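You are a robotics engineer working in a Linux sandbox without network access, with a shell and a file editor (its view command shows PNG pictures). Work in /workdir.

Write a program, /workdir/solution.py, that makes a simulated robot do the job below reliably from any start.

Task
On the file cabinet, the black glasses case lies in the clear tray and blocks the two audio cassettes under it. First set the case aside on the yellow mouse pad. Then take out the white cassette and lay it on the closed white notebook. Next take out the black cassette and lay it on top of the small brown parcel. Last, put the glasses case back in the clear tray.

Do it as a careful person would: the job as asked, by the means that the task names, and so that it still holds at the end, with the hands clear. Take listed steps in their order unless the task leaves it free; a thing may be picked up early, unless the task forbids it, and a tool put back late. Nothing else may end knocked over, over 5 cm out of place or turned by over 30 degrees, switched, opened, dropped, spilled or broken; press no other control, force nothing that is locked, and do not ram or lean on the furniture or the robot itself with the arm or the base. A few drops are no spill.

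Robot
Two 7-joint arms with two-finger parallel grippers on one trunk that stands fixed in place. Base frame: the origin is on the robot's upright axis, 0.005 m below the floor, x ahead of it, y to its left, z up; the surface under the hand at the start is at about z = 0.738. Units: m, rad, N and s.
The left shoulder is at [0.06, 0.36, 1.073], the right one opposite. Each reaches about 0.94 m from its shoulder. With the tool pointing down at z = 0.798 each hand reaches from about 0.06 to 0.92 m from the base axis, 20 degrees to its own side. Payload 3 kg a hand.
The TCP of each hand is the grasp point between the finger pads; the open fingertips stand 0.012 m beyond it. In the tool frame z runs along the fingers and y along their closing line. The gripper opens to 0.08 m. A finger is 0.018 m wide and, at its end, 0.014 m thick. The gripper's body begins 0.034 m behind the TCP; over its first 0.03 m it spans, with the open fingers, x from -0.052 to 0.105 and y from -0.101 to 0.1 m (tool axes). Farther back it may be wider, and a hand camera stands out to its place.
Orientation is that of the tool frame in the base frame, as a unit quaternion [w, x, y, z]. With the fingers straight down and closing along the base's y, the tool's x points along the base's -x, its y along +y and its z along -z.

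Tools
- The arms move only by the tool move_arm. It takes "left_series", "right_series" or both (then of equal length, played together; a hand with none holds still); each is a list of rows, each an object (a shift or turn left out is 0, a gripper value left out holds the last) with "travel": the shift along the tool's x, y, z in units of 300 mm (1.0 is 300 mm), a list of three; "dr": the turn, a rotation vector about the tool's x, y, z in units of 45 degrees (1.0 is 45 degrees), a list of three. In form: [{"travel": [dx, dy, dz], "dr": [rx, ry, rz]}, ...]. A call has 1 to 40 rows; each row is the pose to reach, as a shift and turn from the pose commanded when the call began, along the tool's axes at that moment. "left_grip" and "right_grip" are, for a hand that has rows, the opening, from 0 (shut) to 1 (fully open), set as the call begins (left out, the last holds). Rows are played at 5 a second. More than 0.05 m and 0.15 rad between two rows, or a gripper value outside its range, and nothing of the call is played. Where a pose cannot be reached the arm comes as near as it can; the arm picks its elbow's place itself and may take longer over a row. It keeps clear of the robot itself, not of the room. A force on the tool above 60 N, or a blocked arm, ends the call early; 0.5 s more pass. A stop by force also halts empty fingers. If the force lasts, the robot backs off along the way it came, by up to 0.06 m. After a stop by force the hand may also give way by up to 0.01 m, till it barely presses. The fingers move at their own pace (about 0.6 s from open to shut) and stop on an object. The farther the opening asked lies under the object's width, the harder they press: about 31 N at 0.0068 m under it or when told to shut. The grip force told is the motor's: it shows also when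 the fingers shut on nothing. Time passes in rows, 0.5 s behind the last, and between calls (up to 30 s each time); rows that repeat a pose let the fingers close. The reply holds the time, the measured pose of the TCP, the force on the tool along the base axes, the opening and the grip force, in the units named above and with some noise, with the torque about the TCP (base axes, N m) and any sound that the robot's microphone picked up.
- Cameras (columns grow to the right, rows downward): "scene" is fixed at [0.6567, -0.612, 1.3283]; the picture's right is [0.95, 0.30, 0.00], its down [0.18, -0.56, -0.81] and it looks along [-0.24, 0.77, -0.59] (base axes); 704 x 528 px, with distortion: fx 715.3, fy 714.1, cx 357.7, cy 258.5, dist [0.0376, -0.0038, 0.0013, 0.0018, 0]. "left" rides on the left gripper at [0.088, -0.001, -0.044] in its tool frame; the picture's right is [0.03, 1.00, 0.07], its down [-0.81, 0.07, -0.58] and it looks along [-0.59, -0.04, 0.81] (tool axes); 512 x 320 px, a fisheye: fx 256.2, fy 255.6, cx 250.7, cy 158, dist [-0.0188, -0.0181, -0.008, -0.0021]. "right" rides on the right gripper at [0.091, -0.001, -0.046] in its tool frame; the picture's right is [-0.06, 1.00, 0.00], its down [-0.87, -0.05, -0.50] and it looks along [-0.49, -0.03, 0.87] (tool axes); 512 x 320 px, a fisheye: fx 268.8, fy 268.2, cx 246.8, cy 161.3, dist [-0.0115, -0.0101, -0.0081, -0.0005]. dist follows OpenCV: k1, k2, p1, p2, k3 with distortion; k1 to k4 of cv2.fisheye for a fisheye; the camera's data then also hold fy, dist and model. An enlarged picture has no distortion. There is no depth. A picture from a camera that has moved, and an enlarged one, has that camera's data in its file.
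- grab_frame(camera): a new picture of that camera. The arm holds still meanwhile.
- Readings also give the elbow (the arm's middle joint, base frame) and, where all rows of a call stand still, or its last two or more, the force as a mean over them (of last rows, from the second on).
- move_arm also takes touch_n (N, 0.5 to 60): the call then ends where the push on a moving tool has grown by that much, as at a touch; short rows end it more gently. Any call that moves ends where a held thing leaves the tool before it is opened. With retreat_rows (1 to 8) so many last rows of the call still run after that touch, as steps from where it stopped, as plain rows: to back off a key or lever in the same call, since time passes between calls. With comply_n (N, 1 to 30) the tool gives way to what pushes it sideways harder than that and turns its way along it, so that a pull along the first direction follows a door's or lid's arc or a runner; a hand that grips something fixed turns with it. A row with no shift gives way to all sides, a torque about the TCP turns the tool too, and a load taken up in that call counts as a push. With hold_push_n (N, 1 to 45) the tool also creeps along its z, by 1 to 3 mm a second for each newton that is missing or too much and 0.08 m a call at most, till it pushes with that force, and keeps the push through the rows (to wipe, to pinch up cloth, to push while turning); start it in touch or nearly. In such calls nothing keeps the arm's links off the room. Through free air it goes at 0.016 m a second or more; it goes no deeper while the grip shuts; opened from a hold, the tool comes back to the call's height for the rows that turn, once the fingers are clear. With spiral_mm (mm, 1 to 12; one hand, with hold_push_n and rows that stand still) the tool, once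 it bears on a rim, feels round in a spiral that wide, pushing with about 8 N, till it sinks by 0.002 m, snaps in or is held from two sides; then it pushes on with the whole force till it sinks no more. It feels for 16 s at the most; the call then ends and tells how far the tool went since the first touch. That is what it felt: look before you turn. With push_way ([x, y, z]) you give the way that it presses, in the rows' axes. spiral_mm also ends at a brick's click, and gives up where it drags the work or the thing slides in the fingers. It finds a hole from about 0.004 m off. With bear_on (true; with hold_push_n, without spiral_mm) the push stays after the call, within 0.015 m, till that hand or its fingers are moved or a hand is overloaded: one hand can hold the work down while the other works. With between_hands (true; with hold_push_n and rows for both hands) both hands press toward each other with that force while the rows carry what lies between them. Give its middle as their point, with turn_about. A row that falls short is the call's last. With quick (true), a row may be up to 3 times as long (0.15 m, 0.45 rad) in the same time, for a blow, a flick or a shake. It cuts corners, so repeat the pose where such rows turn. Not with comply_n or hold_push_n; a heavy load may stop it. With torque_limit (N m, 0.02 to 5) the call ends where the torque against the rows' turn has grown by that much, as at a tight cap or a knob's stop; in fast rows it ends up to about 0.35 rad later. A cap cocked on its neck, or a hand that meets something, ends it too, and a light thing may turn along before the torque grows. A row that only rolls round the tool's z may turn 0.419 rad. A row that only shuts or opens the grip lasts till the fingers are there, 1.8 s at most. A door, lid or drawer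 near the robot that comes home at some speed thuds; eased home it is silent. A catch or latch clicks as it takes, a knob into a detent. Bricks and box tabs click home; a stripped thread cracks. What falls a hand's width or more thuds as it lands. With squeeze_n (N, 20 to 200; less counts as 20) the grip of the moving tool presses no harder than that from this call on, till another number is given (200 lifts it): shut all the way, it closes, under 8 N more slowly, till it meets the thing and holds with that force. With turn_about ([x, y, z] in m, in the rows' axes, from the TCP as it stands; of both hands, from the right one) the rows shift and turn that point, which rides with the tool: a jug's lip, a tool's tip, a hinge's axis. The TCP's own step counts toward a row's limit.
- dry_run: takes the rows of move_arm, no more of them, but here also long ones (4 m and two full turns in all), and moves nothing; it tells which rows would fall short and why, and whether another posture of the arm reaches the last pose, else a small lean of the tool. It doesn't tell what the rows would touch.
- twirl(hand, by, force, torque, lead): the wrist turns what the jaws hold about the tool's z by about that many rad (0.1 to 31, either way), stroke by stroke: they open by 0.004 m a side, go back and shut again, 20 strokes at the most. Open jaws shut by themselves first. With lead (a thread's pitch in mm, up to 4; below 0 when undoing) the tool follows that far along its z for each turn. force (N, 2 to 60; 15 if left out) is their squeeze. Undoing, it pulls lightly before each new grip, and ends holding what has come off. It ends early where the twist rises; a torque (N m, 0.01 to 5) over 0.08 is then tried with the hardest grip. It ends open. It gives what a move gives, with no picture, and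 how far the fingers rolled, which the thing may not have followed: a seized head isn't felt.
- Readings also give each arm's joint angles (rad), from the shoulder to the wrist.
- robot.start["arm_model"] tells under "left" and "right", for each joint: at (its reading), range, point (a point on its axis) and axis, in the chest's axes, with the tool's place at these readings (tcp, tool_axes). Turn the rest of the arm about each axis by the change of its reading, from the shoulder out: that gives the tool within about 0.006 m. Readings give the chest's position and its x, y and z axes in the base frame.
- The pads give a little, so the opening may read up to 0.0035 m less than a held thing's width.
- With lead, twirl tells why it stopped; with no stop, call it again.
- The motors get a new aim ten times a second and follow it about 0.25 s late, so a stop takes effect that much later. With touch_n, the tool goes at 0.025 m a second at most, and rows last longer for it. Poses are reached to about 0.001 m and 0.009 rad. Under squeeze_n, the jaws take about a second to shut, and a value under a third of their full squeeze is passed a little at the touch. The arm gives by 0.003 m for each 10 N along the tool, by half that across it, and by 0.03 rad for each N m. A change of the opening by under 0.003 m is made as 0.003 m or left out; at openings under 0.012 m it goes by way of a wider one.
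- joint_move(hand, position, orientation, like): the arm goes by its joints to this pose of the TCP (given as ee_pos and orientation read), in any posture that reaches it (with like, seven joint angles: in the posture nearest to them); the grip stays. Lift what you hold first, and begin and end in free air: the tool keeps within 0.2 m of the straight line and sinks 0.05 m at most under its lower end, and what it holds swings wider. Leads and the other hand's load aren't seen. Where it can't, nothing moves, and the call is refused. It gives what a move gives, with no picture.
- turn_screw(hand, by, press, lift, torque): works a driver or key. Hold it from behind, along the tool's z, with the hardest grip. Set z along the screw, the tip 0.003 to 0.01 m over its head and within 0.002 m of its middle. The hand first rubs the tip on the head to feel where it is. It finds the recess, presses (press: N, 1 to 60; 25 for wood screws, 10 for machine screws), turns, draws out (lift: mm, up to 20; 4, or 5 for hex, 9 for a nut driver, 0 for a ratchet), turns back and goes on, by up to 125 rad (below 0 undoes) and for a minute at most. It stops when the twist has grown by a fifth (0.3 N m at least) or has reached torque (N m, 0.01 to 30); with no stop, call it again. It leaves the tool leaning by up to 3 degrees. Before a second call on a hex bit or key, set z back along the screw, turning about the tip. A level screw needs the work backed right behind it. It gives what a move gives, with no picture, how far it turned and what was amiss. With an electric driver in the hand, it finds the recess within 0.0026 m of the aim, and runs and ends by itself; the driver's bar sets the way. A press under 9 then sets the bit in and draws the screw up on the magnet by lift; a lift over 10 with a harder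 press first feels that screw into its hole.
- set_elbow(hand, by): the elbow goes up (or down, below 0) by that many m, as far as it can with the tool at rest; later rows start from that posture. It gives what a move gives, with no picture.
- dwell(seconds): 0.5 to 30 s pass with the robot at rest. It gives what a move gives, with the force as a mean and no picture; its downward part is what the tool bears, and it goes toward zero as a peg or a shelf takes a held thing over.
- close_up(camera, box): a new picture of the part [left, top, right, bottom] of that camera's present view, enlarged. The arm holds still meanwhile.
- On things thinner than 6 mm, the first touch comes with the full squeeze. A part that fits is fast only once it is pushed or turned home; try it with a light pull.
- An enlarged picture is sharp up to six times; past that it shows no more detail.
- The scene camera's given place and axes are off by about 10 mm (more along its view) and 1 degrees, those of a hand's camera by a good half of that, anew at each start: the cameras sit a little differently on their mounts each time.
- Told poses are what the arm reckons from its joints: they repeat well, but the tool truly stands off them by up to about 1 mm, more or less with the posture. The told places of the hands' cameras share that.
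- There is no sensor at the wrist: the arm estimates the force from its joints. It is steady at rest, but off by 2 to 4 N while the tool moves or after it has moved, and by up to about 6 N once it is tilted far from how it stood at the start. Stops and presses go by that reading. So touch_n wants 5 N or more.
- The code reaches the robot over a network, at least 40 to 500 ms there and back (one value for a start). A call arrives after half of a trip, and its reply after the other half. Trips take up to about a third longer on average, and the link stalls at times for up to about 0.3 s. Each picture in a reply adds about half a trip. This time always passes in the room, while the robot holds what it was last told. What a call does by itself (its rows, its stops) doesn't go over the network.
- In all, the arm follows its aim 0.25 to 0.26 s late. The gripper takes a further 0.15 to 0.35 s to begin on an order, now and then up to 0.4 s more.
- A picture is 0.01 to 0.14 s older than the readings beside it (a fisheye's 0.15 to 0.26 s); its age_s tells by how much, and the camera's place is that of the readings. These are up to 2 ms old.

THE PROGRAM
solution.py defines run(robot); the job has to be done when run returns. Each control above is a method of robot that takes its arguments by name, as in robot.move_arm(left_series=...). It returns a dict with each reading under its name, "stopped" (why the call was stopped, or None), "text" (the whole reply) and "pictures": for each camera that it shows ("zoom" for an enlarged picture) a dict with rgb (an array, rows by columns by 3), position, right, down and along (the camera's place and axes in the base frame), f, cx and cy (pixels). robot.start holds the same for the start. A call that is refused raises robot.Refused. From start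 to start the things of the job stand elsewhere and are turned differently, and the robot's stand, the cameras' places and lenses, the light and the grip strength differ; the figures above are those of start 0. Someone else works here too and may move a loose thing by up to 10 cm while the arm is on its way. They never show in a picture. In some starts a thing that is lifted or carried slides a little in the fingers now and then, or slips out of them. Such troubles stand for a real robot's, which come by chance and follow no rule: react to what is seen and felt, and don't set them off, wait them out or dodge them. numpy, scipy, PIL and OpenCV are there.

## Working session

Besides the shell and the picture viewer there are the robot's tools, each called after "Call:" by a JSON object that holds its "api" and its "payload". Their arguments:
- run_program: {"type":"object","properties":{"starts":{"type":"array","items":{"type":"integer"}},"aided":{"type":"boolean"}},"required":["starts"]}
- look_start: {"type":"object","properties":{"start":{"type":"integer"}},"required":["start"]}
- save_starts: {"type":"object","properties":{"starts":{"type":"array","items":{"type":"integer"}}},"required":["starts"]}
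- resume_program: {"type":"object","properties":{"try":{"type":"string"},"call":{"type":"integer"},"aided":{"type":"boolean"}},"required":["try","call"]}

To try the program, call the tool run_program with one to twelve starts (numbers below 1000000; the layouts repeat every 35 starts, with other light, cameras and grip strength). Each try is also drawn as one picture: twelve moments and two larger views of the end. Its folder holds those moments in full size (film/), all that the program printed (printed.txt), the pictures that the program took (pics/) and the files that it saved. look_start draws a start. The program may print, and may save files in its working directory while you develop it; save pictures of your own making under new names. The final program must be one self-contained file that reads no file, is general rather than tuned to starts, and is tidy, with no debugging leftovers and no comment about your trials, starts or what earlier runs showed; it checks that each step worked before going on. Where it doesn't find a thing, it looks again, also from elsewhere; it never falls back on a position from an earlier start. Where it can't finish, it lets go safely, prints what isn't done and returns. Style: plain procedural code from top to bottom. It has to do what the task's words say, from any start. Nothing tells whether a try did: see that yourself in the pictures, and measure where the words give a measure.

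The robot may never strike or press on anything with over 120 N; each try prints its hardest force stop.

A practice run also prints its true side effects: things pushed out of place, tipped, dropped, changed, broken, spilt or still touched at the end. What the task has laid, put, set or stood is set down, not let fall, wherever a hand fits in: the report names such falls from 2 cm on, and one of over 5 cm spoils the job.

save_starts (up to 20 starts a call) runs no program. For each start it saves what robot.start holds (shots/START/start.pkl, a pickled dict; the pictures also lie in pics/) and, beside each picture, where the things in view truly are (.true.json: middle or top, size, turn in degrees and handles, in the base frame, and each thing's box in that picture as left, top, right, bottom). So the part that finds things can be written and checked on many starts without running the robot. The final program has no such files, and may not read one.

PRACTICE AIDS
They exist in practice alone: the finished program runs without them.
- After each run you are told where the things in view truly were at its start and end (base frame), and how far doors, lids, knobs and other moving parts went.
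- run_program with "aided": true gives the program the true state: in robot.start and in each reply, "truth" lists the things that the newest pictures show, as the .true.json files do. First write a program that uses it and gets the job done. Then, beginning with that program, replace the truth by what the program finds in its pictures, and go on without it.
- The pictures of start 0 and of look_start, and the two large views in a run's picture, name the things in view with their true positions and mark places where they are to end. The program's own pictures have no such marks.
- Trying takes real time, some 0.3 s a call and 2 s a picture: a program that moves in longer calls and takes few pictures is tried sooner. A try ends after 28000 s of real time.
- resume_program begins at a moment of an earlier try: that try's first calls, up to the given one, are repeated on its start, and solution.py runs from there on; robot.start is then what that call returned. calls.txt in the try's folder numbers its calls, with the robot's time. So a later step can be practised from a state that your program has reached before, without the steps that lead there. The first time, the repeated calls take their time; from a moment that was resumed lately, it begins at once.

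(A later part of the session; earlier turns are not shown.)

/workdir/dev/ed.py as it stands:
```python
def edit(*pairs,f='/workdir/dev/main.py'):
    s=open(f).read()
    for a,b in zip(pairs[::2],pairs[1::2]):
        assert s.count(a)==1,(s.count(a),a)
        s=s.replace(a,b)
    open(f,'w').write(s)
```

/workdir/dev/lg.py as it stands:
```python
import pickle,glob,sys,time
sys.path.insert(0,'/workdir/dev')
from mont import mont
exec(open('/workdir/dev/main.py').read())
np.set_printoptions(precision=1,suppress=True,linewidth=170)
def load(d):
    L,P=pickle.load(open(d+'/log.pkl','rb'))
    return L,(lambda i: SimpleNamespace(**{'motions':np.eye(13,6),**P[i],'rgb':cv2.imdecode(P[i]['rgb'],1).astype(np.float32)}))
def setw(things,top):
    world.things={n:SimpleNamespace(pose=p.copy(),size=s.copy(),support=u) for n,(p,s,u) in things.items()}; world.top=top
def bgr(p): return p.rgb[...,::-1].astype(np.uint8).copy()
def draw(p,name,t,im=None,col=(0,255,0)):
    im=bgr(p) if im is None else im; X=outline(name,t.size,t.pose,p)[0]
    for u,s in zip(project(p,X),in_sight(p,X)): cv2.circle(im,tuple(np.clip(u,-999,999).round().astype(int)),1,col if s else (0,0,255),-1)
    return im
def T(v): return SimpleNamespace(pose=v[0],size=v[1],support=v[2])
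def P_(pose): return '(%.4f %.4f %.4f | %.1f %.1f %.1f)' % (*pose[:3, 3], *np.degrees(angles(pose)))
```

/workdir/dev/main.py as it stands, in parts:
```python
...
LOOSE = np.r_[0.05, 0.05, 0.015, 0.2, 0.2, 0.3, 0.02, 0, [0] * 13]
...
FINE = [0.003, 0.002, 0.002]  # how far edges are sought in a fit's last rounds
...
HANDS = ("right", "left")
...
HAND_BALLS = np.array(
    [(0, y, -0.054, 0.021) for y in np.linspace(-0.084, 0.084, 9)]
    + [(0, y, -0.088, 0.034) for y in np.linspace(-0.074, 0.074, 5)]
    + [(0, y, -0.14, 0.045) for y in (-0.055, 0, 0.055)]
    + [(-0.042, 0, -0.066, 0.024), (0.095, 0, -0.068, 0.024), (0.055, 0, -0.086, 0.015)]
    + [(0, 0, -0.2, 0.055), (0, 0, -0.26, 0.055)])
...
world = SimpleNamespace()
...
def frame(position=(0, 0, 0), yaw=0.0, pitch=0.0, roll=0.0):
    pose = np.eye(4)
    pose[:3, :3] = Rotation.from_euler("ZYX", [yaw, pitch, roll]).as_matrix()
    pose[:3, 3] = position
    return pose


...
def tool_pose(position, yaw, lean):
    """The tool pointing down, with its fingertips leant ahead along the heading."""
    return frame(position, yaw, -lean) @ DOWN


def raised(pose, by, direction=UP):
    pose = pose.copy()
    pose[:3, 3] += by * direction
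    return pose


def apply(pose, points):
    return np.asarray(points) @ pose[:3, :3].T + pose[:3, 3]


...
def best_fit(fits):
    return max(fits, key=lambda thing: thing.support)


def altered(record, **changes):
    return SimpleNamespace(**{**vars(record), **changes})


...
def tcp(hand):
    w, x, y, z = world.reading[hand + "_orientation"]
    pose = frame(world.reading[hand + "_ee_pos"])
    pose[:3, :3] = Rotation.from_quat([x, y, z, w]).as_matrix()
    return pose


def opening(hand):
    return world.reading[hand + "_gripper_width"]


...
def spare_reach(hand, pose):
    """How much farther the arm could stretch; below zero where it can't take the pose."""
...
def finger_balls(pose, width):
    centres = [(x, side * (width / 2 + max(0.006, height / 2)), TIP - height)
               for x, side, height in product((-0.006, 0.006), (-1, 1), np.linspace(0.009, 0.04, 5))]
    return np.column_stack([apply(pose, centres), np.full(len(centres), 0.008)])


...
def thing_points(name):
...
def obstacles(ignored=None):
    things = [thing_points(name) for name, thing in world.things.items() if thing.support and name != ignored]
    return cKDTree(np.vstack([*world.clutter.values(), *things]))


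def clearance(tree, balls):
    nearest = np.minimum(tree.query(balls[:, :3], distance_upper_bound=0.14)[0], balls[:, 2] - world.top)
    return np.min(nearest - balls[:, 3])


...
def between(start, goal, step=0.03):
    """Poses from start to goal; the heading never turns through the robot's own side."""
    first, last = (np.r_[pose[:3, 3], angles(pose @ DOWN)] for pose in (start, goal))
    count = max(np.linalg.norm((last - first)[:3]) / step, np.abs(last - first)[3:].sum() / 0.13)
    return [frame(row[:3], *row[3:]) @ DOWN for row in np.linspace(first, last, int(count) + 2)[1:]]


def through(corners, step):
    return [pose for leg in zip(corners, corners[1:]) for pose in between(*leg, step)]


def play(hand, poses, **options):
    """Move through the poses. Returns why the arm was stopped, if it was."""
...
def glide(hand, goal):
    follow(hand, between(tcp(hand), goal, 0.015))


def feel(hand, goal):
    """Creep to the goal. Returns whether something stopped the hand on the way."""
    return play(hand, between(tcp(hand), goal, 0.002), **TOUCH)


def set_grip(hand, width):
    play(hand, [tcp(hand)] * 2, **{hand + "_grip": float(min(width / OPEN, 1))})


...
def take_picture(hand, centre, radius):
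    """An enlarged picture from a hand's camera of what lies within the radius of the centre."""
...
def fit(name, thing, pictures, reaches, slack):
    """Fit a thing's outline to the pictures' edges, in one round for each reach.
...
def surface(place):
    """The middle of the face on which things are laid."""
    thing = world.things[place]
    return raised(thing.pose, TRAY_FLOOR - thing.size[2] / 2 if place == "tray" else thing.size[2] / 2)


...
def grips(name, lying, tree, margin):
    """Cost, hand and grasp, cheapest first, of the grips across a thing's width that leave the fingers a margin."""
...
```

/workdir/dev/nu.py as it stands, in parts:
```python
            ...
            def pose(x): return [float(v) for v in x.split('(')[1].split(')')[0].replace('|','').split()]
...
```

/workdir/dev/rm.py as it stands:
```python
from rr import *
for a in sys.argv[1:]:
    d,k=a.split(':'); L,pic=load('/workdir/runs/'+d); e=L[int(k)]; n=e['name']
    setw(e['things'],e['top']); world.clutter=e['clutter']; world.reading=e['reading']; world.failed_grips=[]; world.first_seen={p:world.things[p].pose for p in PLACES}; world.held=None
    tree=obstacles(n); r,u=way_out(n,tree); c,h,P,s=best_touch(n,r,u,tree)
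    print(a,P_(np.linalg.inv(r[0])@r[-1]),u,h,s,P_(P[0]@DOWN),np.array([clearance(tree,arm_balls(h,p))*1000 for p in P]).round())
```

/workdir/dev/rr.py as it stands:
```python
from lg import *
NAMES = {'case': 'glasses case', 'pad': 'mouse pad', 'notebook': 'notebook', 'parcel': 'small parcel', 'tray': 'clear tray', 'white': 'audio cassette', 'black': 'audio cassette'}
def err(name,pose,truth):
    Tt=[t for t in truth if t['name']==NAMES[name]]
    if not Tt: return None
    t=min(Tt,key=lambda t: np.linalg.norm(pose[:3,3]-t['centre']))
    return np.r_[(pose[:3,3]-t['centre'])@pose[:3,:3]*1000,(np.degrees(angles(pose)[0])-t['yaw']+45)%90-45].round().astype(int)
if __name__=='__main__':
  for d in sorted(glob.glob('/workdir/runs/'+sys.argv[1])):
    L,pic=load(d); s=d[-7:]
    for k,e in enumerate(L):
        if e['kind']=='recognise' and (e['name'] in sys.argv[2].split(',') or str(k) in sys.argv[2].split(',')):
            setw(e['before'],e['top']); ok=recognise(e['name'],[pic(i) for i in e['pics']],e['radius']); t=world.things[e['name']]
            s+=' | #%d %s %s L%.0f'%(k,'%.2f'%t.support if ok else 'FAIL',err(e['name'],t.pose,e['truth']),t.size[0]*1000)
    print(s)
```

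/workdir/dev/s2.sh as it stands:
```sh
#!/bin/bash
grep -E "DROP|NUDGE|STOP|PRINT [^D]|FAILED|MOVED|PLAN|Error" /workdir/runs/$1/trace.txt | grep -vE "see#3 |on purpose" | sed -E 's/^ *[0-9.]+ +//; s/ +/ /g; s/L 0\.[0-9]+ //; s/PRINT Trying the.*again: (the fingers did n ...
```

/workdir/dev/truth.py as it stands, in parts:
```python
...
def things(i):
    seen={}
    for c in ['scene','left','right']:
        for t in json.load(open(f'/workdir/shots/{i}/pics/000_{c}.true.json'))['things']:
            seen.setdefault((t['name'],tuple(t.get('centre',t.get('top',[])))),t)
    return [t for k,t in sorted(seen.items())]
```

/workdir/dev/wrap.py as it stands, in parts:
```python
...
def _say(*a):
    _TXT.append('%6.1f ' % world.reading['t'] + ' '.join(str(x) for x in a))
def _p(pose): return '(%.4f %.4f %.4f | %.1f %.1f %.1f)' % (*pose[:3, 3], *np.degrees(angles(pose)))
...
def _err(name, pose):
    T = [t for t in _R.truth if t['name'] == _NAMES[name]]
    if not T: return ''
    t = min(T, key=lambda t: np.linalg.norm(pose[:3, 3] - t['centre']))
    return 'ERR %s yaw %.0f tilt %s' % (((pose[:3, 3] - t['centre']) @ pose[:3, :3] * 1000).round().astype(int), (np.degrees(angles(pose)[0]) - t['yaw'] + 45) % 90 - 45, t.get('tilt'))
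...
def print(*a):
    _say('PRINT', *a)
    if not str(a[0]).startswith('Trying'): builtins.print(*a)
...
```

View /workdir/tmp/a.png

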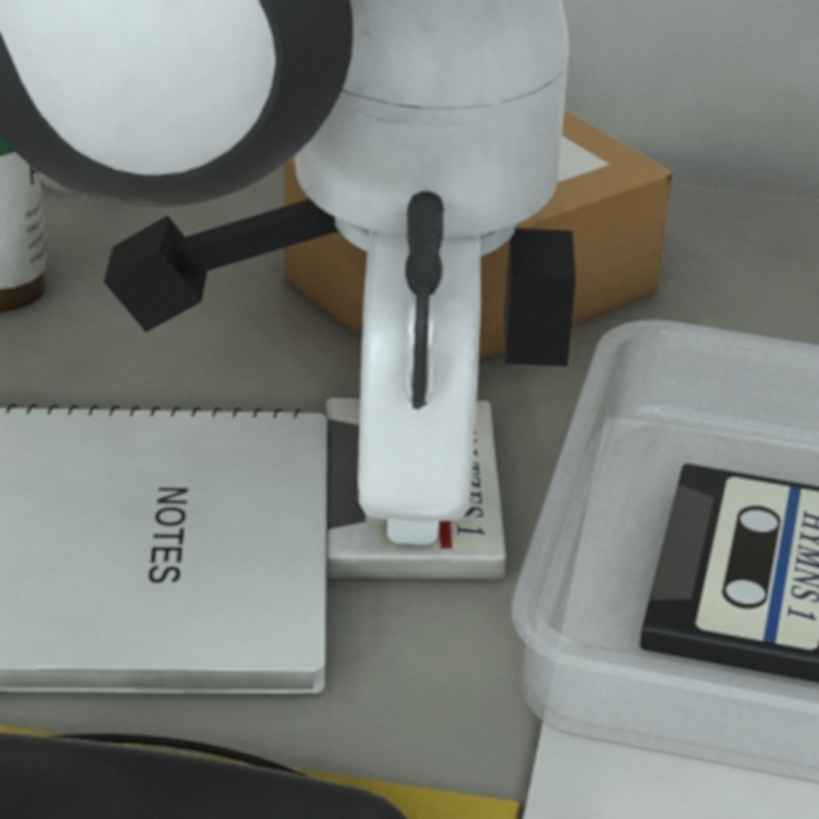

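```bash
cd /workdir/dev && python3 - <<'EOF'
from ed import edit
edit('''def arm_balls(hand, pose):''','''def hand_balls(pose):
    return np.column_stack([apply(pose, HAND_BALLS[:, :3]), HAND_BALLS[:, 3]])


def arm_balls(hand, pose):''',
'''    return np.vstack([np.column_stack([apply(pose, HAND_BALLS[:, :3]), HAND_BALLS[:, 3]]),
                      np.linspace([*centre''','''    return np.vstack([hand_balls(pose), np.linspace([*centre''',
'''    options = []
    for quarter, lean, aside in''','''    parcel = cKDTree(thing_points("parcel"))
    options = [(np.inf, None, None, None)]
    for quarter, lean, aside in''',
'''        room = min(0, clearance(tree, np.vstack([finger_balls(pose, spread)''','''        if clearance(parcel, np.vstack([hand_balls(pose) for pose in through(poses, 0.01)])) < 0.002:
            continue  # the gripper's body would wedge on the parcel's top
        room = min(0, clearance(tree, np.vstack([finger_balls(pose, spread)''')
EOF
sed -i 's/r,u=way_out(n,tree); c,h/r,u=way_out(n,tree)\n    if not r or best_touch(n,r,u,tree)[0]==np.inf: print(a,"NO WAY"); continue\n    c,h/' rm.py
(python3 rm.py 035_start114:54 035_start114:60 035_start109:75 035_start116:63 026_start79:75 > ../tmp/o1 2>&1 & python3 rm.py 034_start109:72 035_start119:82 034_start118:91 026_start75:75 023_start71:59 > ../tmp/o2 2>&1; wait); cat ../tmp/o1 ../tmp/o2 | sed -E 's/ 0.0000 \|/ |/; s/ -?0.0 -?0.0\)/)/g'
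```

```text
035_start114:54 (0.0000 -0.0200 | 0.0) False right 0.012 (0.7028 0.0782 0.7517 | 54.3) [13. 14.]
035_start114:60 (0.0000 -0.0200 | 0.0) False right 0.012 (0.6880 0.0895 0.7511 | 54.4) [13. 13.]
035_start109:75 (0.0152 0.0263 | -57.3) False right 0.066 (0.7494 0.0156 0.7458 | 119.7 -5.7 0.0) [11. 13. 16. 18. 15. 12.  6.]
035_start116:63 (-0.0102 0.0382 | 28.6) False left 0.066 (0.6631 0.1882 0.7594 | -49.5) [ -7.  -7.  -7.  -8.  -8.  -8. -11.]
026_start79:75 (0.0000 -0.0200 | -0.0) False left 0.066 (0.7576 0.0771 0.7563 | -63.5 11.5 0.0) [16.  9.]
034_start109:72 NO WAY
035_start119:82 (0.0280 0.0280 | -57.3) False left 0.066 (0.7111 0.1927 0.7483 | -62.1 11.5 0.0) [10.  9.  8.  8.  8.  8.  7.]
034_start118:91 (-0.0074 0.0074 | 28.6) False right 0.066 (0.7701 0.0266 0.7589 | 25.8 -22.9 0.0) [8. 8. 8. 8. 8. 8. 8.]
026_start75:75 (-0.0172 -0.0046 | 57.3) False right 0.012 (0.7459 -0.0760 0.7653 | -6.2) [14. 13. 13. 14. 17. 12. 15.]
023_start71:59 (-0.0293 0.0078 | 28.6) False left 0.066 (0.7065 0.2279 0.7517 | -37.3) [16. 17. 18. 17. 15. 13. 13.]
```

```bash
cd /workdir/dev && awk 'length>120{print FILENAME": "FNR}' main.py; cp main.py main_v9.py; (cat main.py wrap.py drop.py; echo SEED=3) > ../solution.py
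```

```text
(no output)
```

Call:
{"api": "run_program", "payload": {"starts": [105,107,108,111,112,113,120,121], "aided": true}}

```text
start 105: the program ran to its end; ended at 634 s after 449 calls; force stops 0; side effects: none; picture: runs/039_start105/film.png
truly, at the start (base frame, m): glasses case middle [0.698, -0.035, 0.787], turned -133.0 degrees; mouse pad middle [0.451, -0.049, 0.74], turned -43.0 degrees; audio cassette middle [0.698, -0.035, 0.763], turned -133.0 degrees; notebook middle [0.522, 0.121, 0.745], turned -124.0 degrees; audio cassette middle [0.698, -0.035, 0.752], turned -133.0 degrees; small parcel middle [0.638, 0.243, 0.768], turned -50.0 degrees; clear tray middle [0.698, -0.036, 0.762], turned -43.0 degrees; supplement bottle middle [0.752, 0.328, 0.791], turned -123.0 degrees; writing pad middle [0.673, -0.08, 0.74], turned -43.0 degrees; supplement bottle middle [0.86, 0.217, 0.791], turned 170.0 degrees
truly, at the end (base frame, m): glasses case middle [0.71, -0.044, 0.765], turned -126.0 degrees; mouse pad middle [0.451, -0.049, 0.74], turned -44.0 degrees; audio cassette middle [0.499, 0.142, 0.757], turned -124.0 degrees; notebook middle [0.5, 0.147, 0.745], turned -124.0 degrees; audio cassette middle [0.638, 0.242, 0.804], turned -140.0 degrees; small parcel middle [0.638, 0.243, 0.768], turned -51.0 degrees; clear tray middle [0.706, -0.04, 0.762], turned -36.0 degrees
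Done: the cassettes lie on the notebook and the parcel, and the glasses case is back in the tray.

start 107: the program ran to its end; ended at 605 s after 320 calls; force stops 0; side effects: glasses case is still touched; picture: runs/039_start107/film.png
truly, at the start (base frame, m): glasses case middle [0.804, -0.095, 0.778], turned -137.0 degrees; mouse pad middle [0.557, -0.095, 0.732], turned -47.0 degrees; audio cassette middle [0.804, -0.095, 0.754], turned -137.0 degrees; notebook middle [0.644, 0.063, 0.736], turned -155.0 degrees; audio cassette middle [0.804, -0.095, 0.743], turned -137.0 degrees; small parcel middle [0.756, 0.176, 0.76], turned -59.0 degrees; clear tray middle [0.802, -0.098, 0.753], turned -47.0 degrees; writing pad middle [0.777, -0.139, 0.732], turned -47.0 degrees; lid middle [0.987, 0.091, 0.983], turned -37.0 degrees
truly, at the end (base frame, m): glasses case middle [0.358, -0.322, 1.165], turned -133.0 degrees; mouse pad middle [0.557, -0.095, 0.732], turned -47.0 degrees; audio cassette middle [0.802, -0.096, 0.754], turned -139.0 degrees; notebook middle [0.644, 0.063, 0.736], turned -155.0 degrees; audio cassette middle [0.802, -0.095, 0.743], turned -139.0 degrees; small parcel middle [0.756, 0.176, 0.76], turned -59.0 degrees; clear tray middle [0.8, -0.098, 0.753], turned -49.0 degrees; fabric bundle middle [0.405, 0.736, 1.153], turned -49.0 degrees; fabric bundle middle [0.405, 0.738, 1.133], turned -45.0 degrees; fabric bundle middle [0.404, 0.738, 1.113], turned -47.0 degrees
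Beginning the step again: the glasses case is nowhere to be seen
Stopped: the glasses case could not be brought to the mouse pad.
Not done: glasses case to the mouse pad; white cassette to the notebook; black cassette to the parcel; glasses case to the tray

start 108: the program ran to its end; ended at 418 s after 268 calls; force stops 0; side effects: none; picture: runs/039_start108/film.png
truly, at the start (base frame, m): glasses case middle [0.826, -0.072, 0.782], turned -137.0 degrees; mouse pad middle [0.479, -0.029, 0.733], turned -88.0 degrees; audio cassette middle [0.826, -0.072, 0.756], turned -137.0 degrees; notebook middle [0.668, 0.078, 0.737], turned -145.0 degrees; audio cassette middle [0.826, -0.072, 0.745], turned -137.0 degrees; small parcel middle [0.812, 0.17, 0.761], turned -166.0 degrees; clear tray middle [0.827, -0.071, 0.756], turned -47.0 degrees; supplement bottle middle [0.764, 0.304, 0.778], turned -63.0 degrees; succulent middle [0.61, -0.257, 0.784], turned -167.0 degrees; writing pad middle [0.799, -0.115, 0.733], turned -47.0 degrees
truly, at the end (base frame, m): glasses case middle [0.486, -0.03, 0.755], turned -87.0 degrees; mouse pad middle [0.479, -0.029, 0.733], turned -88.0 degrees; audio cassette middle [0.827, 0.036, 0.74], turned -141.0 degrees; notebook middle [0.668, 0.079, 0.737], turned -144.0 degrees; audio cassette middle [0.838, -0.08, 0.745], turned -141.0 degrees; small parcel middle [0.812, 0.17, 0.761], turned -166.0 degrees; clear tray middle [0.841, -0.081, 0.756], turned -51.0 degrees; fabric bundle middle [0.356, 0.693, 1.154], turned -49.0 degrees; fabric bundle middle [0.355, 0.695, 1.134], turned -45.0 degrees; fabric bundle middle [0.355, 0.695, 1.114], turned -47.0 degrees
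Beginning the step again: the white cassette could not be brought to the notebook
Stopped: the white cassette could not be brought to the notebook.
Not done: white cassette to the notebook; black cassette to the parcel; glasses case to the tray

start 111: the program ran to its end; ended at 2169 s after 1031 calls; force stops 0; side effects: none; picture: runs/039_start111/film.png
truly, at the start (base frame, m): glasses case middle [0.861, -0.055, 0.787], turned -133.0 degrees; mouse pad middle [0.524, -0.075, 0.739], turned 72.0 degrees; audio cassette middle [0.861, -0.055, 0.762], turned -133.0 degrees; notebook middle [0.661, 0.136, 0.744], turned 138.0 degrees; audio cassette middle [0.861, -0.055, 0.751], turned -133.0 degrees; small parcel middle [0.893, 0.202, 0.768], turned -143.0 degrees; clear tray middle [0.861, -0.056, 0.761], turned -43.0 degrees; junior shampoo bottle flip lid middle [0.674, -0.257, 0.938], turned to -0.0 degrees (shut 0.0, open 150.0); junior shampoo bottle middle [0.674, -0.257, 0.835], turned -18.0 degrees; writing pad middle [0.836, -0.1, 0.74], turned -43.0 degrees
truly, at the end (base frame, m): glasses case middle [0.516, -0.05, 0.76], turned -109.0 degrees; mouse pad middle [0.524, -0.075, 0.739], turned 72.0 degrees; audio cassette middle [0.658, 0.138, 0.756], turned -132.0 degrees; notebook middle [0.661, 0.136, 0.744], turned 138.0 degrees; audio cassette middle [0.894, 0.203, 0.803], turned 172.0 degrees; small parcel middle [0.893, 0.202, 0.768], turned -143.0 degrees; clear tray middle [0.883, -0.073, 0.761], turned -34.0 degrees; fabric bundle middle [0.363, 0.698, 1.161], turned -45.0 degrees; fabric bundle middle [0.362, 0.7, 1.141], turned -42.0 degrees; fabric bundle middle [0.362, 0.7, 1.121], turned -43.0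 degrees; junior shampoo bottle flip lid middle [0.674, -0.257, 0.938], turned to -0.0 degrees (shut 0.0, open 150.0)
truly, parts that move: junior shampoo bottle flip lid turns from 0 (shut) to 150 (open) degrees: -0 at the start, -0 to -0 on the way, -0 at the end
Beginning the step again: the glasses case could not be brought to the tray
Stopped: the glasses case could not be brought to the tray.
Not done: glasses case to the tray

start 112: the program ran to its end; ended at 961 s after 624 calls; force stops 0; side effects: none; picture: runs/039_start112/film.png
truly, at the start (base frame, m): glasses case middle [0.754, -0.06, 0.777], turned -131.0 degrees; mouse pad middle [0.508, -0.086, 0.731], turned -41.0 degrees; audio cassette middle [0.755, -0.06, 0.753], turned -131.0 degrees; notebook middle [0.556, 0.066, 0.736], turned -135.0 degrees; audio cassette middle [0.755, -0.06, 0.742], turned -131.0 degrees; small parcel middle [0.659, 0.201, 0.759], turned -60.0 degrees; clear tray middle [0.753, -0.064, 0.752], turned -41.0 degrees; supplement bottle middle [0.701, 0.359, 0.782], turned 174.0 degrees; writing pad middle [0.732, -0.107, 0.731], turned -41.0 degrees
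truly, at the end (base frame, m): glasses case middle [0.767, -0.076, 0.755], turned -141.0 degrees; mouse pad middle [0.508, -0.086, 0.731], turned -41.0 degrees; audio cassette middle [0.552, 0.062, 0.747], turned 134.0 degrees; notebook middle [0.554, 0.064, 0.736], turned -136.0 degrees; audio cassette middle [0.658, 0.2, 0.795], turned 120.0 degrees; small parcel middle [0.659, 0.2, 0.759], turned -60.0 degrees; clear tray middle [0.765, -0.071, 0.752], turned -49.0 degrees; fabric bundle middle [0.268, 0.723, 1.152], turned -43.0 degrees; fabric bundle middle [0.268, 0.725, 1.132], turned -39.0 degrees; fabric bundle middle [0.267, 0.725, 1.112], turned -41.0 degrees
Done: the cassettes lie on the notebook and the parcel, and the glasses case is back in the tray.

start 113: the program ran to its end; ended at 718 s after 524 calls; force stops 0; side effects: none; picture: runs/039_start113/film.png
truly, at the start (base frame, m): glasses case middle [0.772, -0.089, 0.776], turned -135.0 degrees; mouse pad middle [0.524, -0.098, 0.729], turned -45.0 degrees; audio cassette middle [0.772, -0.089, 0.751], turned -135.0 degrees; notebook middle [0.603, 0.046, 0.733], turned -132.0 degrees; audio cassette middle [0.772, -0.089, 0.74], turned -135.0 degrees; small parcel middle [0.715, 0.182, 0.757], turned -33.0 degrees; clear tray middle [0.771, -0.09, 0.751], turned -45.0 degrees; writing pad middle [0.746, -0.134, 0.729], turned -45.0 degrees
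truly, at the end (base frame, m): glasses case middle [0.789, -0.106, 0.754], turned -128.0 degrees; mouse pad middle [0.524, -0.098, 0.729], turned -45.0 degrees; audio cassette middle [0.598, 0.052, 0.745], turned 136.0 degrees; notebook middle [0.6, 0.054, 0.733], turned -134.0 degrees; audio cassette middle [0.715, 0.182, 0.793], turned 147.0 degrees; small parcel middle [0.715, 0.182, 0.757], turned -33.0 degrees; clear tray middle [0.786, -0.1, 0.751], turned -37.0 degrees; fabric bundle middle [0.342, 0.726, 1.15], turned -47.0 degrees; fabric bundle middle [0.342, 0.728, 1.13], turned -43.0 degrees; fabric bundle middle [0.341, 0.728, 1.11], turned -45.0 degrees
Done: the cassettes lie on the notebook and the parcel, and the glasses case is back in the tray.

start 120: the program ran to its end; ended at 1294 s after 757 calls; force stops 0; side effects: none; picture: runs/039_start120/film.png
truly, at the start (base frame, m): glasses case middle [0.752, -0.175, 0.787], turned -140.0 degrees; mouse pad middle [0.505, -0.163, 0.74], turned -50.0 degrees; audio cassette middle [0.752, -0.175, 0.763], turned -140.0 degrees; notebook middle [0.593, -0.014, 0.745], turned -134.0 degrees; audio cassette middle [0.752, -0.175, 0.752], turned -140.0 degrees; small parcel middle [0.72, 0.112, 0.768], turned -52.0 degrees; clear tray middle [0.751, -0.177, 0.762], turned -50.0 degrees; paperback middle [0.935, 0.058, 0.822], turned -91.0 degrees; writing pad middle [0.723, -0.218, 0.74], turned -50.0 degrees
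truly, at the end (base frame, m): glasses case middle [0.757, -0.186, 0.766], turned -141.0 degrees; mouse pad middle [0.505, -0.163, 0.74], turned -50.0 degrees; audio cassette middle [0.592, -0.015, 0.757], turned 135.0 degrees; notebook middle [0.593, -0.014, 0.745], turned -134.0 degrees; audio cassette middle [0.726, 0.116, 0.804], turned -141.0 degrees; small parcel middle [0.724, 0.116, 0.768], turned -51.0 degrees; clear tray middle [0.758, -0.184, 0.762], turned -51.0 degrees; fabric bundle middle [0.393, 0.674, 1.161], turned -51.0 degrees; fabric bundle middle [0.393, 0.676, 1.141], turned -48.0 degrees; fabric bundle middle [0.393, 0.676, 1.121], turned -50.0 degrees
Beginning the step again: the white cassette could not be brought to the notebook
Done: the cassettes lie on the notebook and the parcel, and the glasses case is back in the tray.

start 121: the program ran to its end; ended at 605 s after 429 calls; force stops 0; side effects: none; picture: runs/039_start121/film.png
truly, at the start (base frame, m): glasses case middle [0.868, -0.103, 0.786], turned -138.0 degrees; mouse pad middle [0.57, -0.109, 0.737], turned 6.0 degrees; audio cassette middle [0.869, -0.103, 0.76], turned -138.0 degrees; notebook middle [0.707, 0.048, 0.742], turned -135.0 degrees; audio cassette middle [0.869, -0.103, 0.749], turned -138.0 degrees; small parcel middle [0.818, 0.206, 0.766], turned -17.0 degrees; clear tray middle [0.869, -0.102, 0.76], turned -48.0 degrees; supplement bottle middle [0.69, -0.308, 0.789], turned 65.0 degrees; writing pad middle [0.84, -0.146, 0.738], turned -48.0 degrees; supplement bottle middle [0.926, 0.086, 0.789], turned -138.0 degrees
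truly, at the end (base frame, m): glasses case middle [0.874, -0.108, 0.764], turned -143.0 degrees; mouse pad middle [0.57, -0.109, 0.737], turned 6.0 degrees; audio cassette middle [0.679, 0.075, 0.753], turned 134.0 degrees; notebook middle [0.683, 0.076, 0.742], turned -136.0 degrees; audio cassette middle [0.815, 0.206, 0.801], turned 164.0 degrees; small parcel middle [0.818, 0.206, 0.766], turned -17.0 degrees; clear tray middle [0.868, -0.103, 0.76], turned -47.0 degrees; fabric bundle middle [0.424, 0.68, 1.159], turned -50.0 degrees; fabric bundle middle [0.424, 0.682, 1.139], turned -47.0 degrees; fabric bundle middle [0.424, 0.682, 1.119], turned -48.0 degrees
Done: the cassettes lie on the notebook and the parcel, and the glasses case is back in the tray.
```

```bash
cd /workdir/dev; ./s2.sh 039_start107 | head -8; grep -E "grip" ../runs/039_start107/trace.txt | head -2; echo; ./s2.sh 039_start108 | sed -n '/DROP white/,$p' | head -14; echo; ./s2.sh 039_start111 | sed -n '/case tray/,$p' | head -22; echo; ./s2.sh 039_start120 | sed -n '/DROP white/,/Beginning/p' | head -24
```

```text
PLAN#15 case pad right call 87 (.010 -.005 .002 | 180.0 .0 .0)  room .030 .044 finger .009 
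DROP case call 98
see#17 case .96 (.732 -.094 .785 | -160.0 -7.3 -14.1) MOVED .023 
PLAN#22 case pad right call 113 (.000 -.005 .002 | 180.0 .0 .0)  room .029 .044 finger .011 
see#26 case FAILED (.554 -.097 .758 | 133.3 .2 -.0) 
see#27 case FAILED (.554 -.097 .758 | 133.3 .2 -.0) 
see#28 case FAILED (.554 -.097 .758 | 133.3 .2 -.0) 
see#29 case .77 (.732 -.240 .790 | 42.9 -.2 .2) MOVED .232 
 149.2   grip 0.0636 of 0.0569 force 33.5 call 96
 184.5   grip 0.0636 of 0.0566 force 34.5 call 122

DROP white call 174
see#37 white .99 (.775 -.001 .761 | -137.2 -.3 52.9) MOVED .047 
PLAN#42 NONE white call 188
NUDGE 2 (-.120 .000 .000 | -.0 .0 .0) push 
see#43 white .98 (.825 .036 .742 | -141.2 .1 4.0) MOVED .061 
see#47 tray .86 (.842 -.078 .755 | 38.9 .0 .0) MOVED .018 
PLAN#48 NONE white call 206
NUDGE 2 (.000 -.020 .000 | .0 .0 .0) drag 
PLAN#51 NONE white call 222
PRINT Beginning the step again: the white cassette could not be brought to the notebook
PLAN#59 NONE white call 250
NUDGE 2 (.000 -.020 .000 | -.0 .0 .0) drag 
PLAN#62 NONE white call 266
PRINT Stopped: the white cassette could not be brought to the notebook.

PLAN#96 case tray right call 375 (.030 -.005 .002 | 180.0 -17.2 .0)  room .021 -.002 finger .005 
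DROP case call 387
see#98 case .96 (.746 -.062 .758 | -117.9 -1.8 8.5) MOVED .070 
see#99 tray .85 (.883 -.073 .761 | 56.2 .0 .0) MOVED .026 
PLAN#103 case pad right call 401 (-.015 -.005 .002 | 180.0 .0 .0)  room .020 .054 finger .002 
PLAN#112 NONE case call 431
NUDGE 7 (-.005 -.005 .000 | .0 .0 .0) drag 
PLAN#118 NONE case call 448
NUDGE 7 (-.005 -.005 .000 | -.0 .0 .0) drag 
PLAN#124 NONE case call 465
NUDGE 7 (-.005 -.005 .000 | -.0 .0 .0) drag 
PLAN#130 NONE case call 483
NUDGE 7 (-.004 -.006 .000 | .0 .0 .0) drag 
PLAN#136 NONE case call 501
NUDGE 7 (-.004 -.006 .000 | -.0 .0 .0) drag 
PLAN#142 case pad right call 519 (.000 -.005 .002 | 180.0 .0 .0)  room .050 .054 finger .010 
PLAN#151 NONE case call 549
NUDGE 7 (.023 .000 .000 | .0 .0 .0) push 
PLAN#157 NONE case call 567
NUDGE 7 (-.005 -.005 .000 | .0 .0 .0) drag 
PLAN#163 NONE case call 585
NUDGE 7 (-.005 -.005 .000 | .0 .0 .0) drag 

DROP white call 175
see#37 white .99 (.694 -.109 .763 | -140.1 -.3 43.3) MOVED .054 
PLAN#42 NONE white call 189
NUDGE 2 (-.140 -.000 .000 | .0 .0 .0) push 
see#43 white 1.00 (.694 -.103 .745 | -137.3 .1 3.2) MOVED .137 
PLAN#48 NONE white call 207
NUDGE 7 (-.111 .029 .000 | -28.6 .0 .0) push 
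see#49 white .97 (.783 -.028 .742 | -142.5 -.2 .4) MOVED .026 
PLAN#54 white notebook right call 225 (-.015 .000 .010 | 180.0 -5.7 .2)  room -.012 .029 finger .003 
RETRY 
PLAN#61 white notebook right call 247 (.000 .000 .010 | 180.0 -5.7 .0)  room -.009 .030 finger .004 
RETRY 
PLAN#68 white notebook right call 269 (.000 .000 .010 | 180.0 -5.7 .0)  room -.009 .031 finger .004 
RETRY 
PLAN#75 white notebook right call 291 (-.015 .000 .011 | 180.0 -17.2 .0)  room -.011 .030 finger .004 
RETRY 
PLAN#82 white notebook right call 313 (-.015 .000 .010 | 180.0 -5.7 .0)  room -.010 .030 finger .004 
RETRY 
PLAN#89 white notebook right call 335 (-.030 .000 .010 | 180.0 -11.5 .0)  room -.010 .029 finger .004 
RETRY 
PLAN#96 NONE white call 357
NUDGE 7 (.017 -.004 .000 | 28.6 .0 .0) drag 
PLAN#102 white notebook right call 374 (.000 .000 .010 | 180.0 -5.7 .0)  room -.005 .032 finger -.001 
RETRY 
```

```bash
cd /workdir/dev && sed -n '/PLAN#22/,/see#26/p' ../runs/039_start107/trace.txt | sed -E 's/ +/ /g' | cut -c1-130; python3 - <<'EOF'
from rr import *
L,pic=load('/workdir/runs/039_start107')
ims=[cv2.resize(bgr(pic(i)),(380,380)) for k in (25,26) for i in L[k]['pics']]
cv2.imwrite('/workdir/tmp/a.png',np.hstack(ims))
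EOF
echo; cat ../runs/03[2-9]*/trace.txt | grep -E "grip 0.* of 0.0(5|6[0-3])" | awk '{printf "%.0f\n", ($3-$5)*1000}' | sort -n | uniq -c | tr '\n' ';'
```

```text
 162.9 PLAN#22 case pad right call 113 (0.0000 -0.0050 0.0020 | 180.0 0.0 0.0) cost 0.00 0.15 room 0.029 0.044 finger 0.0118 0.1s
 169.7 see#23 case 0.95 (0.7332 -0.0947 0.7857 | -160.2 -7.2 -14.0) L 0.147 ERR [0 0 0] yaw 1 tilt 11
 180.3 feel [ 0.3 -0.5 -0.2] 
 182.8 feel [0.4 0.5 0. ] 
 184.5 grip 0.0636 of 0.0566 force 34.5 call 122
 184.5 carry height 0.073
 189.0 see#24 pad 0.98 (0.5565 -0.0942 0.7310 | -46.6 0.0 0.0) L 0.186 ERR [-1 0 -1] yaw 0 tilt 0
 189.0 aim#25 0.76 (0.0007 -0.0013 0.0045 | -0.0 5.0 1.7) w 0.0660 ERR [0 1 4] yaw 1 tilt 6
 195.0 feel [ 0.7 0. 19.7] the force on th
 198.5 see#26 case FAILED (0.5540 -0.0972 0.7585 | 133.3 0.2 -0.0) L 0.147 ERR [ -1 5 -74] yaw 0 tilt 6

      2 -2;      1 3;     18 6;     27 7;     33 8;      8 9;      2 10;
```

View /workdir/tmp/a.png

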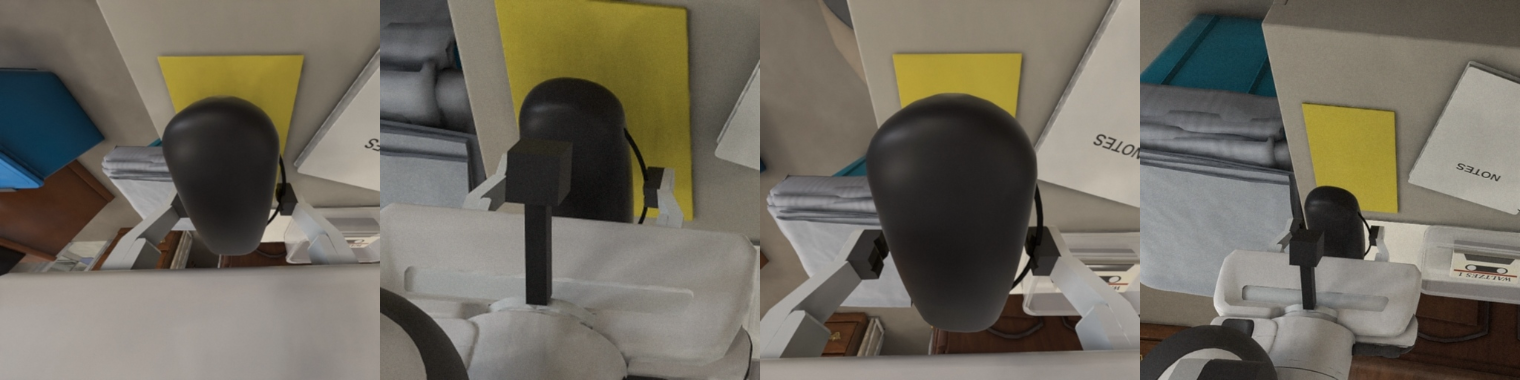

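```bash
cd /workdir/dev && python3 - <<'EOF'
from rr import *
L,pic=load('/workdir/runs/039_start107')
def crop(k,j,cx,cy,r):
    im=bgr(pic(L[k]['pics'][j])); s=im.shape[0]/380; x,y,r=int(cx*s),int(cy*s),int(r*s)
    return cv2.resize((255*(im[y-r:y+r,x-r:x+r]/255.)**0.55).astype(np.uint8),(380,380),interpolation=cv2.INTER_CUBIC)
cv2.imwrite('/workdir/tmp/a.png',np.hstack([crop(25,1,270,185,40),crop(26,0,280,250,50),crop(26,0,115,250,50),crop(26,1,220,230,40)]))
EOF
sed -n '120,140p' ../runs/039_start107/calls.txt | tr '\n' ';'
```

```text
120 181.6 s move_arm;121 182.8 s move_arm;122 184.5 s move_arm;123 189.0 s move_arm;124 189.1 s close_up;125 189.3 s close_up;126 189.6 s close_up;127 189.8 s close_up;128 191.1 s move_arm;129 192.2 s move_arm;130 195.0 s move_arm;131 196.3 s move_arm;132 198.5 s move_arm;133 198.6 s close_up;134 198.8 s close_up;135 205.2 s move_arm;136 205.3 s close_up;137 208.8 s move_arm;138 208.9 s close_up;139 215.1 s move_arm;140 215.2 s close_up;
```

View /workdir/tmp/a.png

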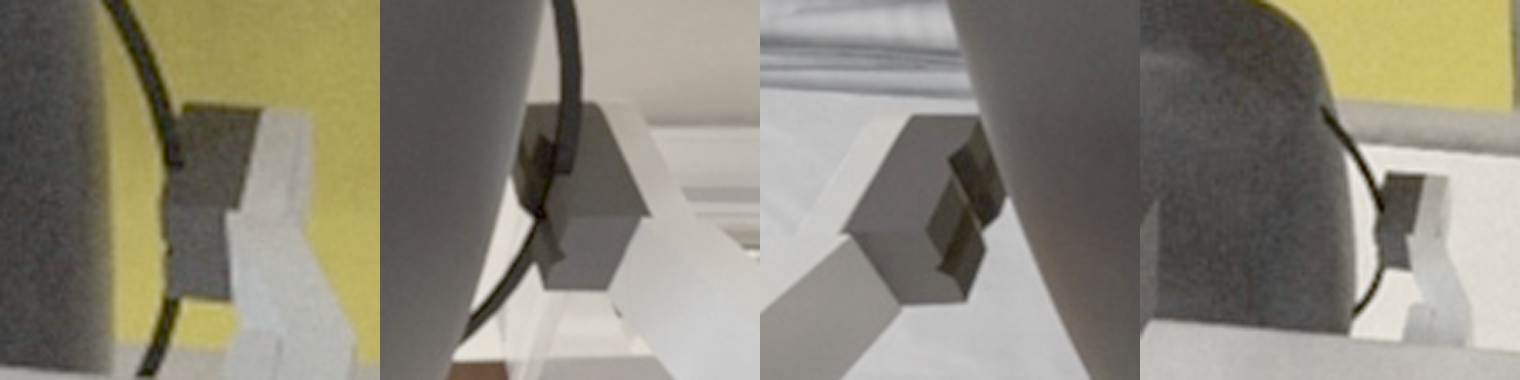

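```bash
cd /workdir/dev && cat > x5.py <<'EOF'
def risen(hand, name, lift):
    thing = world.things[name]
    pictures = [take_picture(side, thing.pose[:3, 3], 0.1) for side in HANDS]
    fits = [fit(name, altered(thing, pose=raised(thing.pose, rise)), pictures, [0.008, 0.004] + FINE, LOOSE)[0] for rise in (0, lift)]
    _say('RISEN', [('%.2f' % f.support, '%.4f' % (f.pose - thing.pose)[2, 3]) for f in fits], _err(name, thing.pose), opening(hand))
    return best_fit(fits).pose[2, 3] > thing.pose[2, 3] + lift / 2
def experiment():
    hand = 'right'; c = world.things['case']; c.pose = frame([0.554, -0.0972, 0.753], np.radians(133.3))
    low = raised(tcp(hand), -0.08)
    glide(hand, raised(low, 0.02)); risen(hand, 'case', 0.02)
    for step in ('regrip', 7, 12, 20):
        feel(hand, raised(low, -0.01))
        if step == 'regrip':
            play(hand, [tcp(hand)] * 2, right_grip=0.0, squeeze_n=20); _say('w', opening(hand)); set_grip(hand, 0.078)
        else:
            r = play(hand, between(tcp(hand), raised(low, -0.012), 0.001), touch_n=step); _say('pressed', step, (tcp(hand) - low)[2, 3], bool(r))
        glide(hand, raised(low, 0.02))
        if not risen(hand, 'case', 0.02): break
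EOF
(cat main.py wrap.py; echo "RESUME=('039_start107',22)"; cat x5.py) > ../solution.py
```

```text
(no output)
```

Call:
{"api": "resume_program", "payload": {"try": "039_start107", "call": 132, "aided": true}}

```text
start 107: the program ran to its end; ended at 235 s after 26 calls; force stops 0; side effects: glasses case is still touched; glasses case does not stay where it was left; picture: runs/040_start107/film.png
truly, at the start (base frame, m): glasses case middle [0.804, -0.095, 0.778], turned -137.0 degrees; mouse pad middle [0.557, -0.095, 0.732], turned -47.0 degrees; audio cassette middle [0.804, -0.095, 0.754], turned -137.0 degrees; notebook middle [0.644, 0.063, 0.736], turned -155.0 degrees; audio cassette middle [0.804, -0.095, 0.743], turned -137.0 degrees; small parcel middle [0.756, 0.176, 0.76], turned -59.0 degrees; clear tray middle [0.802, -0.098, 0.753], turned -47.0 degrees; writing pad middle [0.777, -0.139, 0.732], turned -47.0 degrees; lid middle [0.987, 0.091, 0.983], turned -37.0 degrees
truly, at the end (base frame, m): glasses case middle [0.554, -0.093, 0.772], turned 130.0 degrees; mouse pad middle [0.557, -0.095, 0.732], turned -47.0 degrees; audio cassette middle [0.802, -0.096, 0.754], turned -139.0 degrees; notebook middle [0.644, 0.063, 0.736], turned -155.0 degrees; audio cassette middle [0.802, -0.095, 0.743], turned -139.0 degrees; small parcel middle [0.756, 0.176, 0.76], turned -59.0 degrees; clear tray middle [0.8, -0.098, 0.753], turned -49.0 degrees; writing pad middle [0.777, -0.139, 0.732], turned -47.0 degrees; file cabinet top drawer top [0.763, 0.051, 0.73], turned -137.0 degrees; fabric bundle middle [0.404, 0.738, 1.113], turned -47.0 degrees
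```

```bash
cd /workdir/dev && sed -E 's/^ *[0-9.]+ +//; s/ +/ /g' ../runs/040*/trace.txt | cut -c1-160 | head -30
```

```text
RISEN [('0.88', '0.0175'), ('0.88', '0.0176')] ERR [ 0 4 -18] yaw 0 tilt 6 0.0757
feel [ 0.3 0.3 13.1] the force on th
w 0.066
RISEN [('0.89', '0.0165'), ('0.71', '0.0220')] ERR [ -1 6 -17] yaw 1 tilt 6 0.078
feel [ 0.5 0.6 14.2] the force on th
pressed 7 0.0030999999999998806 True
RISEN [('0.89', '0.0174'), ('0.70', '0.0228')] ERR [ 0 6 -18] yaw 0 tilt 6 0.078
feel [ 0.5 -0.1 14. ] the force on th
pressed 12 -0.008700000000000041 False
RISEN [('0.88', '0.0205'), ('0.90', '0.0207')] ERR [ -1 5 -21] yaw 2 tilt 12 0.078
feel [1.1 0. 2.2] 
pressed 20 -0.009500000000000064 False
RISEN [('0.90', '0.0181'), ('0.91', '0.0184')] ERR [ -3 3 -19] yaw 3 tilt 13 0.078
cpu 0.90058737
```

```bash
cd /workdir/dev && python3 - <<'EOF'
s=open('x5.py').read()
s=s[:s.index("    glide(hand, raised(low, 0.02)); risen")]+'''    glide(hand, raised(low, 0.02)); set_grip(hand, 0.08)
    for pitch in (0.25, -0.25, 0.45, -0.45):
        feel(hand, raised(low, -0.01))
        r = play(hand, [raised(low, -0.003) @ frame(pitch=p) for p in np.linspace(0, pitch, 12)], touch_n=25); _say('pitched', pitch, _p(np.linalg.inv(low) @ tcp(hand)), bool(r), world.reading['right_force'], world.reading['right_moment'])
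        glide(hand, raised(low, 0.02))
        if not risen(hand, 'case', 0.02): break
'''
open('x6.py','w').write(s)
EOF
(cat main.py wrap.py; echo "RESUME=('039_start107',22)"; cat x6.py) > ../solution.py
```

```text
(no output)
```

Call:
{"api": "resume_program", "payload": {"try": "039_start107", "call": 132, "aided": true}}

```text
start 107: the program ran to its end; ended at 227 s after 19 calls; force stops 0; side effects: the hand isn't clear of glasses case; picture: runs/041_start107/film.png
truly, at the start (base frame, m): glasses case middle [0.804, -0.095, 0.778], turned -137.0 degrees; mouse pad middle [0.557, -0.095, 0.732], turned -47.0 degrees; audio cassette middle [0.804, -0.095, 0.754], turned -137.0 degrees; notebook middle [0.644, 0.063, 0.736], turned -155.0 degrees; audio cassette middle [0.804, -0.095, 0.743], turned -137.0 degrees; small parcel middle [0.756, 0.176, 0.76], turned -59.0 degrees; clear tray middle [0.802, -0.098, 0.753], turned -47.0 degrees; writing pad middle [0.777, -0.139, 0.732], turned -47.0 degrees; lid middle [0.987, 0.091, 0.983], turned -37.0 degrees
truly, at the end (base frame, m): glasses case middle [0.551, -0.094, 0.752], turned 138.0 degrees; mouse pad middle [0.557, -0.095, 0.732], turned -47.0 degrees; audio cassette middle [0.802, -0.096, 0.754], turned -139.0 degrees; notebook middle [0.644, 0.063, 0.736], turned -155.0 degrees; audio cassette middle [0.802, -0.095, 0.743], turned -139.0 degrees; small parcel middle [0.756, 0.176, 0.76], turned -59.0 degrees; clear tray middle [0.8, -0.098, 0.753], turned -49.0 degrees; writing pad middle [0.777, -0.139, 0.732], turned -47.0 degrees; file cabinet top drawer top [0.763, 0.051, 0.73], turned -137.0 degrees; fabric bundle middle [0.404, 0.738, 1.113],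 turned -47.0 degrees
```

```bash
cd /workdir/dev && sed -E 's/^ *[0-9.]+ +//; s/ +/ /g' ../runs/041*/trace.txt | cut -c1-160 | head -30
```

```text
feel [ 0.3 0.3 13.8] the force on th
pitched 0.25 (-0.0015 0.0007 -0.0012 | -0.2 13.9 0.1) False [1.4, -1.6, 5.1] [-0.04, -0.35, -0.08]
RISEN [('0.92', '0.0194'), ('0.92', '0.0195')] ERR [ -2 5 -20] yaw 2 tilt 13 0.0798
feel [0.3 0.1 2.1] the force on th
pitched -0.25 (-0.0002 -0.0001 0.0025 | 0.1 -13.5 0.2) False [1.1, 0.2, 1.6] [0.06, 0.04, -0.07]
RISEN [('0.87', '0.0153'), ('0.68', '0.0217')] ERR [ -3 6 -14] yaw 3 tilt 6 0.0798
feel [ 0.7 -0.3 4.6] the force on th
pitched 0.45 (0.0006 0.0002 0.0030 | -0.0 25.9 0.1) False [-0.9, 0.3, -0.7] [0.12, -0.07, -0.09]
RISEN [('0.93', '-0.0018'), ('0.62', '0.0101')] ERR [-4 0 1] yaw -5 tilt 15 0.0798
cpu 0.569510279
```

```bash
cd /workdir/dev; cat > t1.py <<'EOF'
from rr import *
L,pic=load('/workdir/runs/039_start111'); e=L[112]; n='case'
setw(e['things'],e['top']); world.clutter=e['clutter']; world.reading=e['reading']; world.failed_grips=[]; tree=obstacles(n)
print(P_(world.things['tray'].pose),P_(world.things[n].pose),len(grips(n,world.things[n].pose,tree,-0.001)))
for h in HANDS:
  for turn in (0,np.pi):
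    for roll in (0,-0.2,0.2):
      s=''
      for lean,shift in ((0,0.03),(0.3,0.03),(0.4,0.04),(0.5,0.045)):
        p=raised(surface('tray'),0.021)@frame(yaw=turn,roll=roll)@tool_pose([-shift,0,0],0,lean); s+=' | %4.0f %3.0f'%(spare_reach(h,p)*1000,clearance(tree,np.vstack([arm_balls(h,p),arm_balls(h,raised(p,.05))]))*1000)
      print(h,round(turn),roll,s)
EOF
python3 t1.py; python3 tv.py 039_start108:48 039_start120:54 039_start120:42 | cut -c1-50
```

```text
(0.8832 -0.0731 0.7613 | 56.1 0.0 0.0) (0.5317 -0.0778 0.7610 | -108.6 -0.0 -6.3) 103
right 0 0  |  -52  18 |  -12 -23 |    6 -38 |   19 -50
right 0 -0.2  |  -30   5 |    7 -12 |   23 -29 |   34 -38
right 0 0.2  |  -78   5 |  -34 -21 |  -15 -44 |   -1 -54
right 3 0  | -1000  19 | -1000  16 | -1000  14 | -1000  12
right 3 -0.2  | -1000   5 | -1000   3 | -1000   1 | -1000  -1
right 3 0.2  | -1000   5 | -1000   3 | -1000   1 | -1000  -1
left 0 0  | -131  19 | -129   3 | -130 -15 | -132 -27
left 0 -0.2  |  -95   5 |  -95   3 |  -97   1 | -100  -1
left 0 0.2  | -172   5 | -169  -2 | -168 -29 | -168 -49
left 3 0  | -137  19 | -148  16 | -1000  14 | -1000  12
left 3 -0.2  | -178   5 | -188   3 | -194   1 | -199  -1
left 3 0.2  | -101   5 | -1000   3 | -1000   1 | -1000  -1
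039_start108 48 white (0.8258 0.0360 0.7422 | -141
039_start120 54 white (0.7838 -0.0284 0.7423 | -14
039_start120 42 white (0.6940 -0.1098 0.7639 | -14
```

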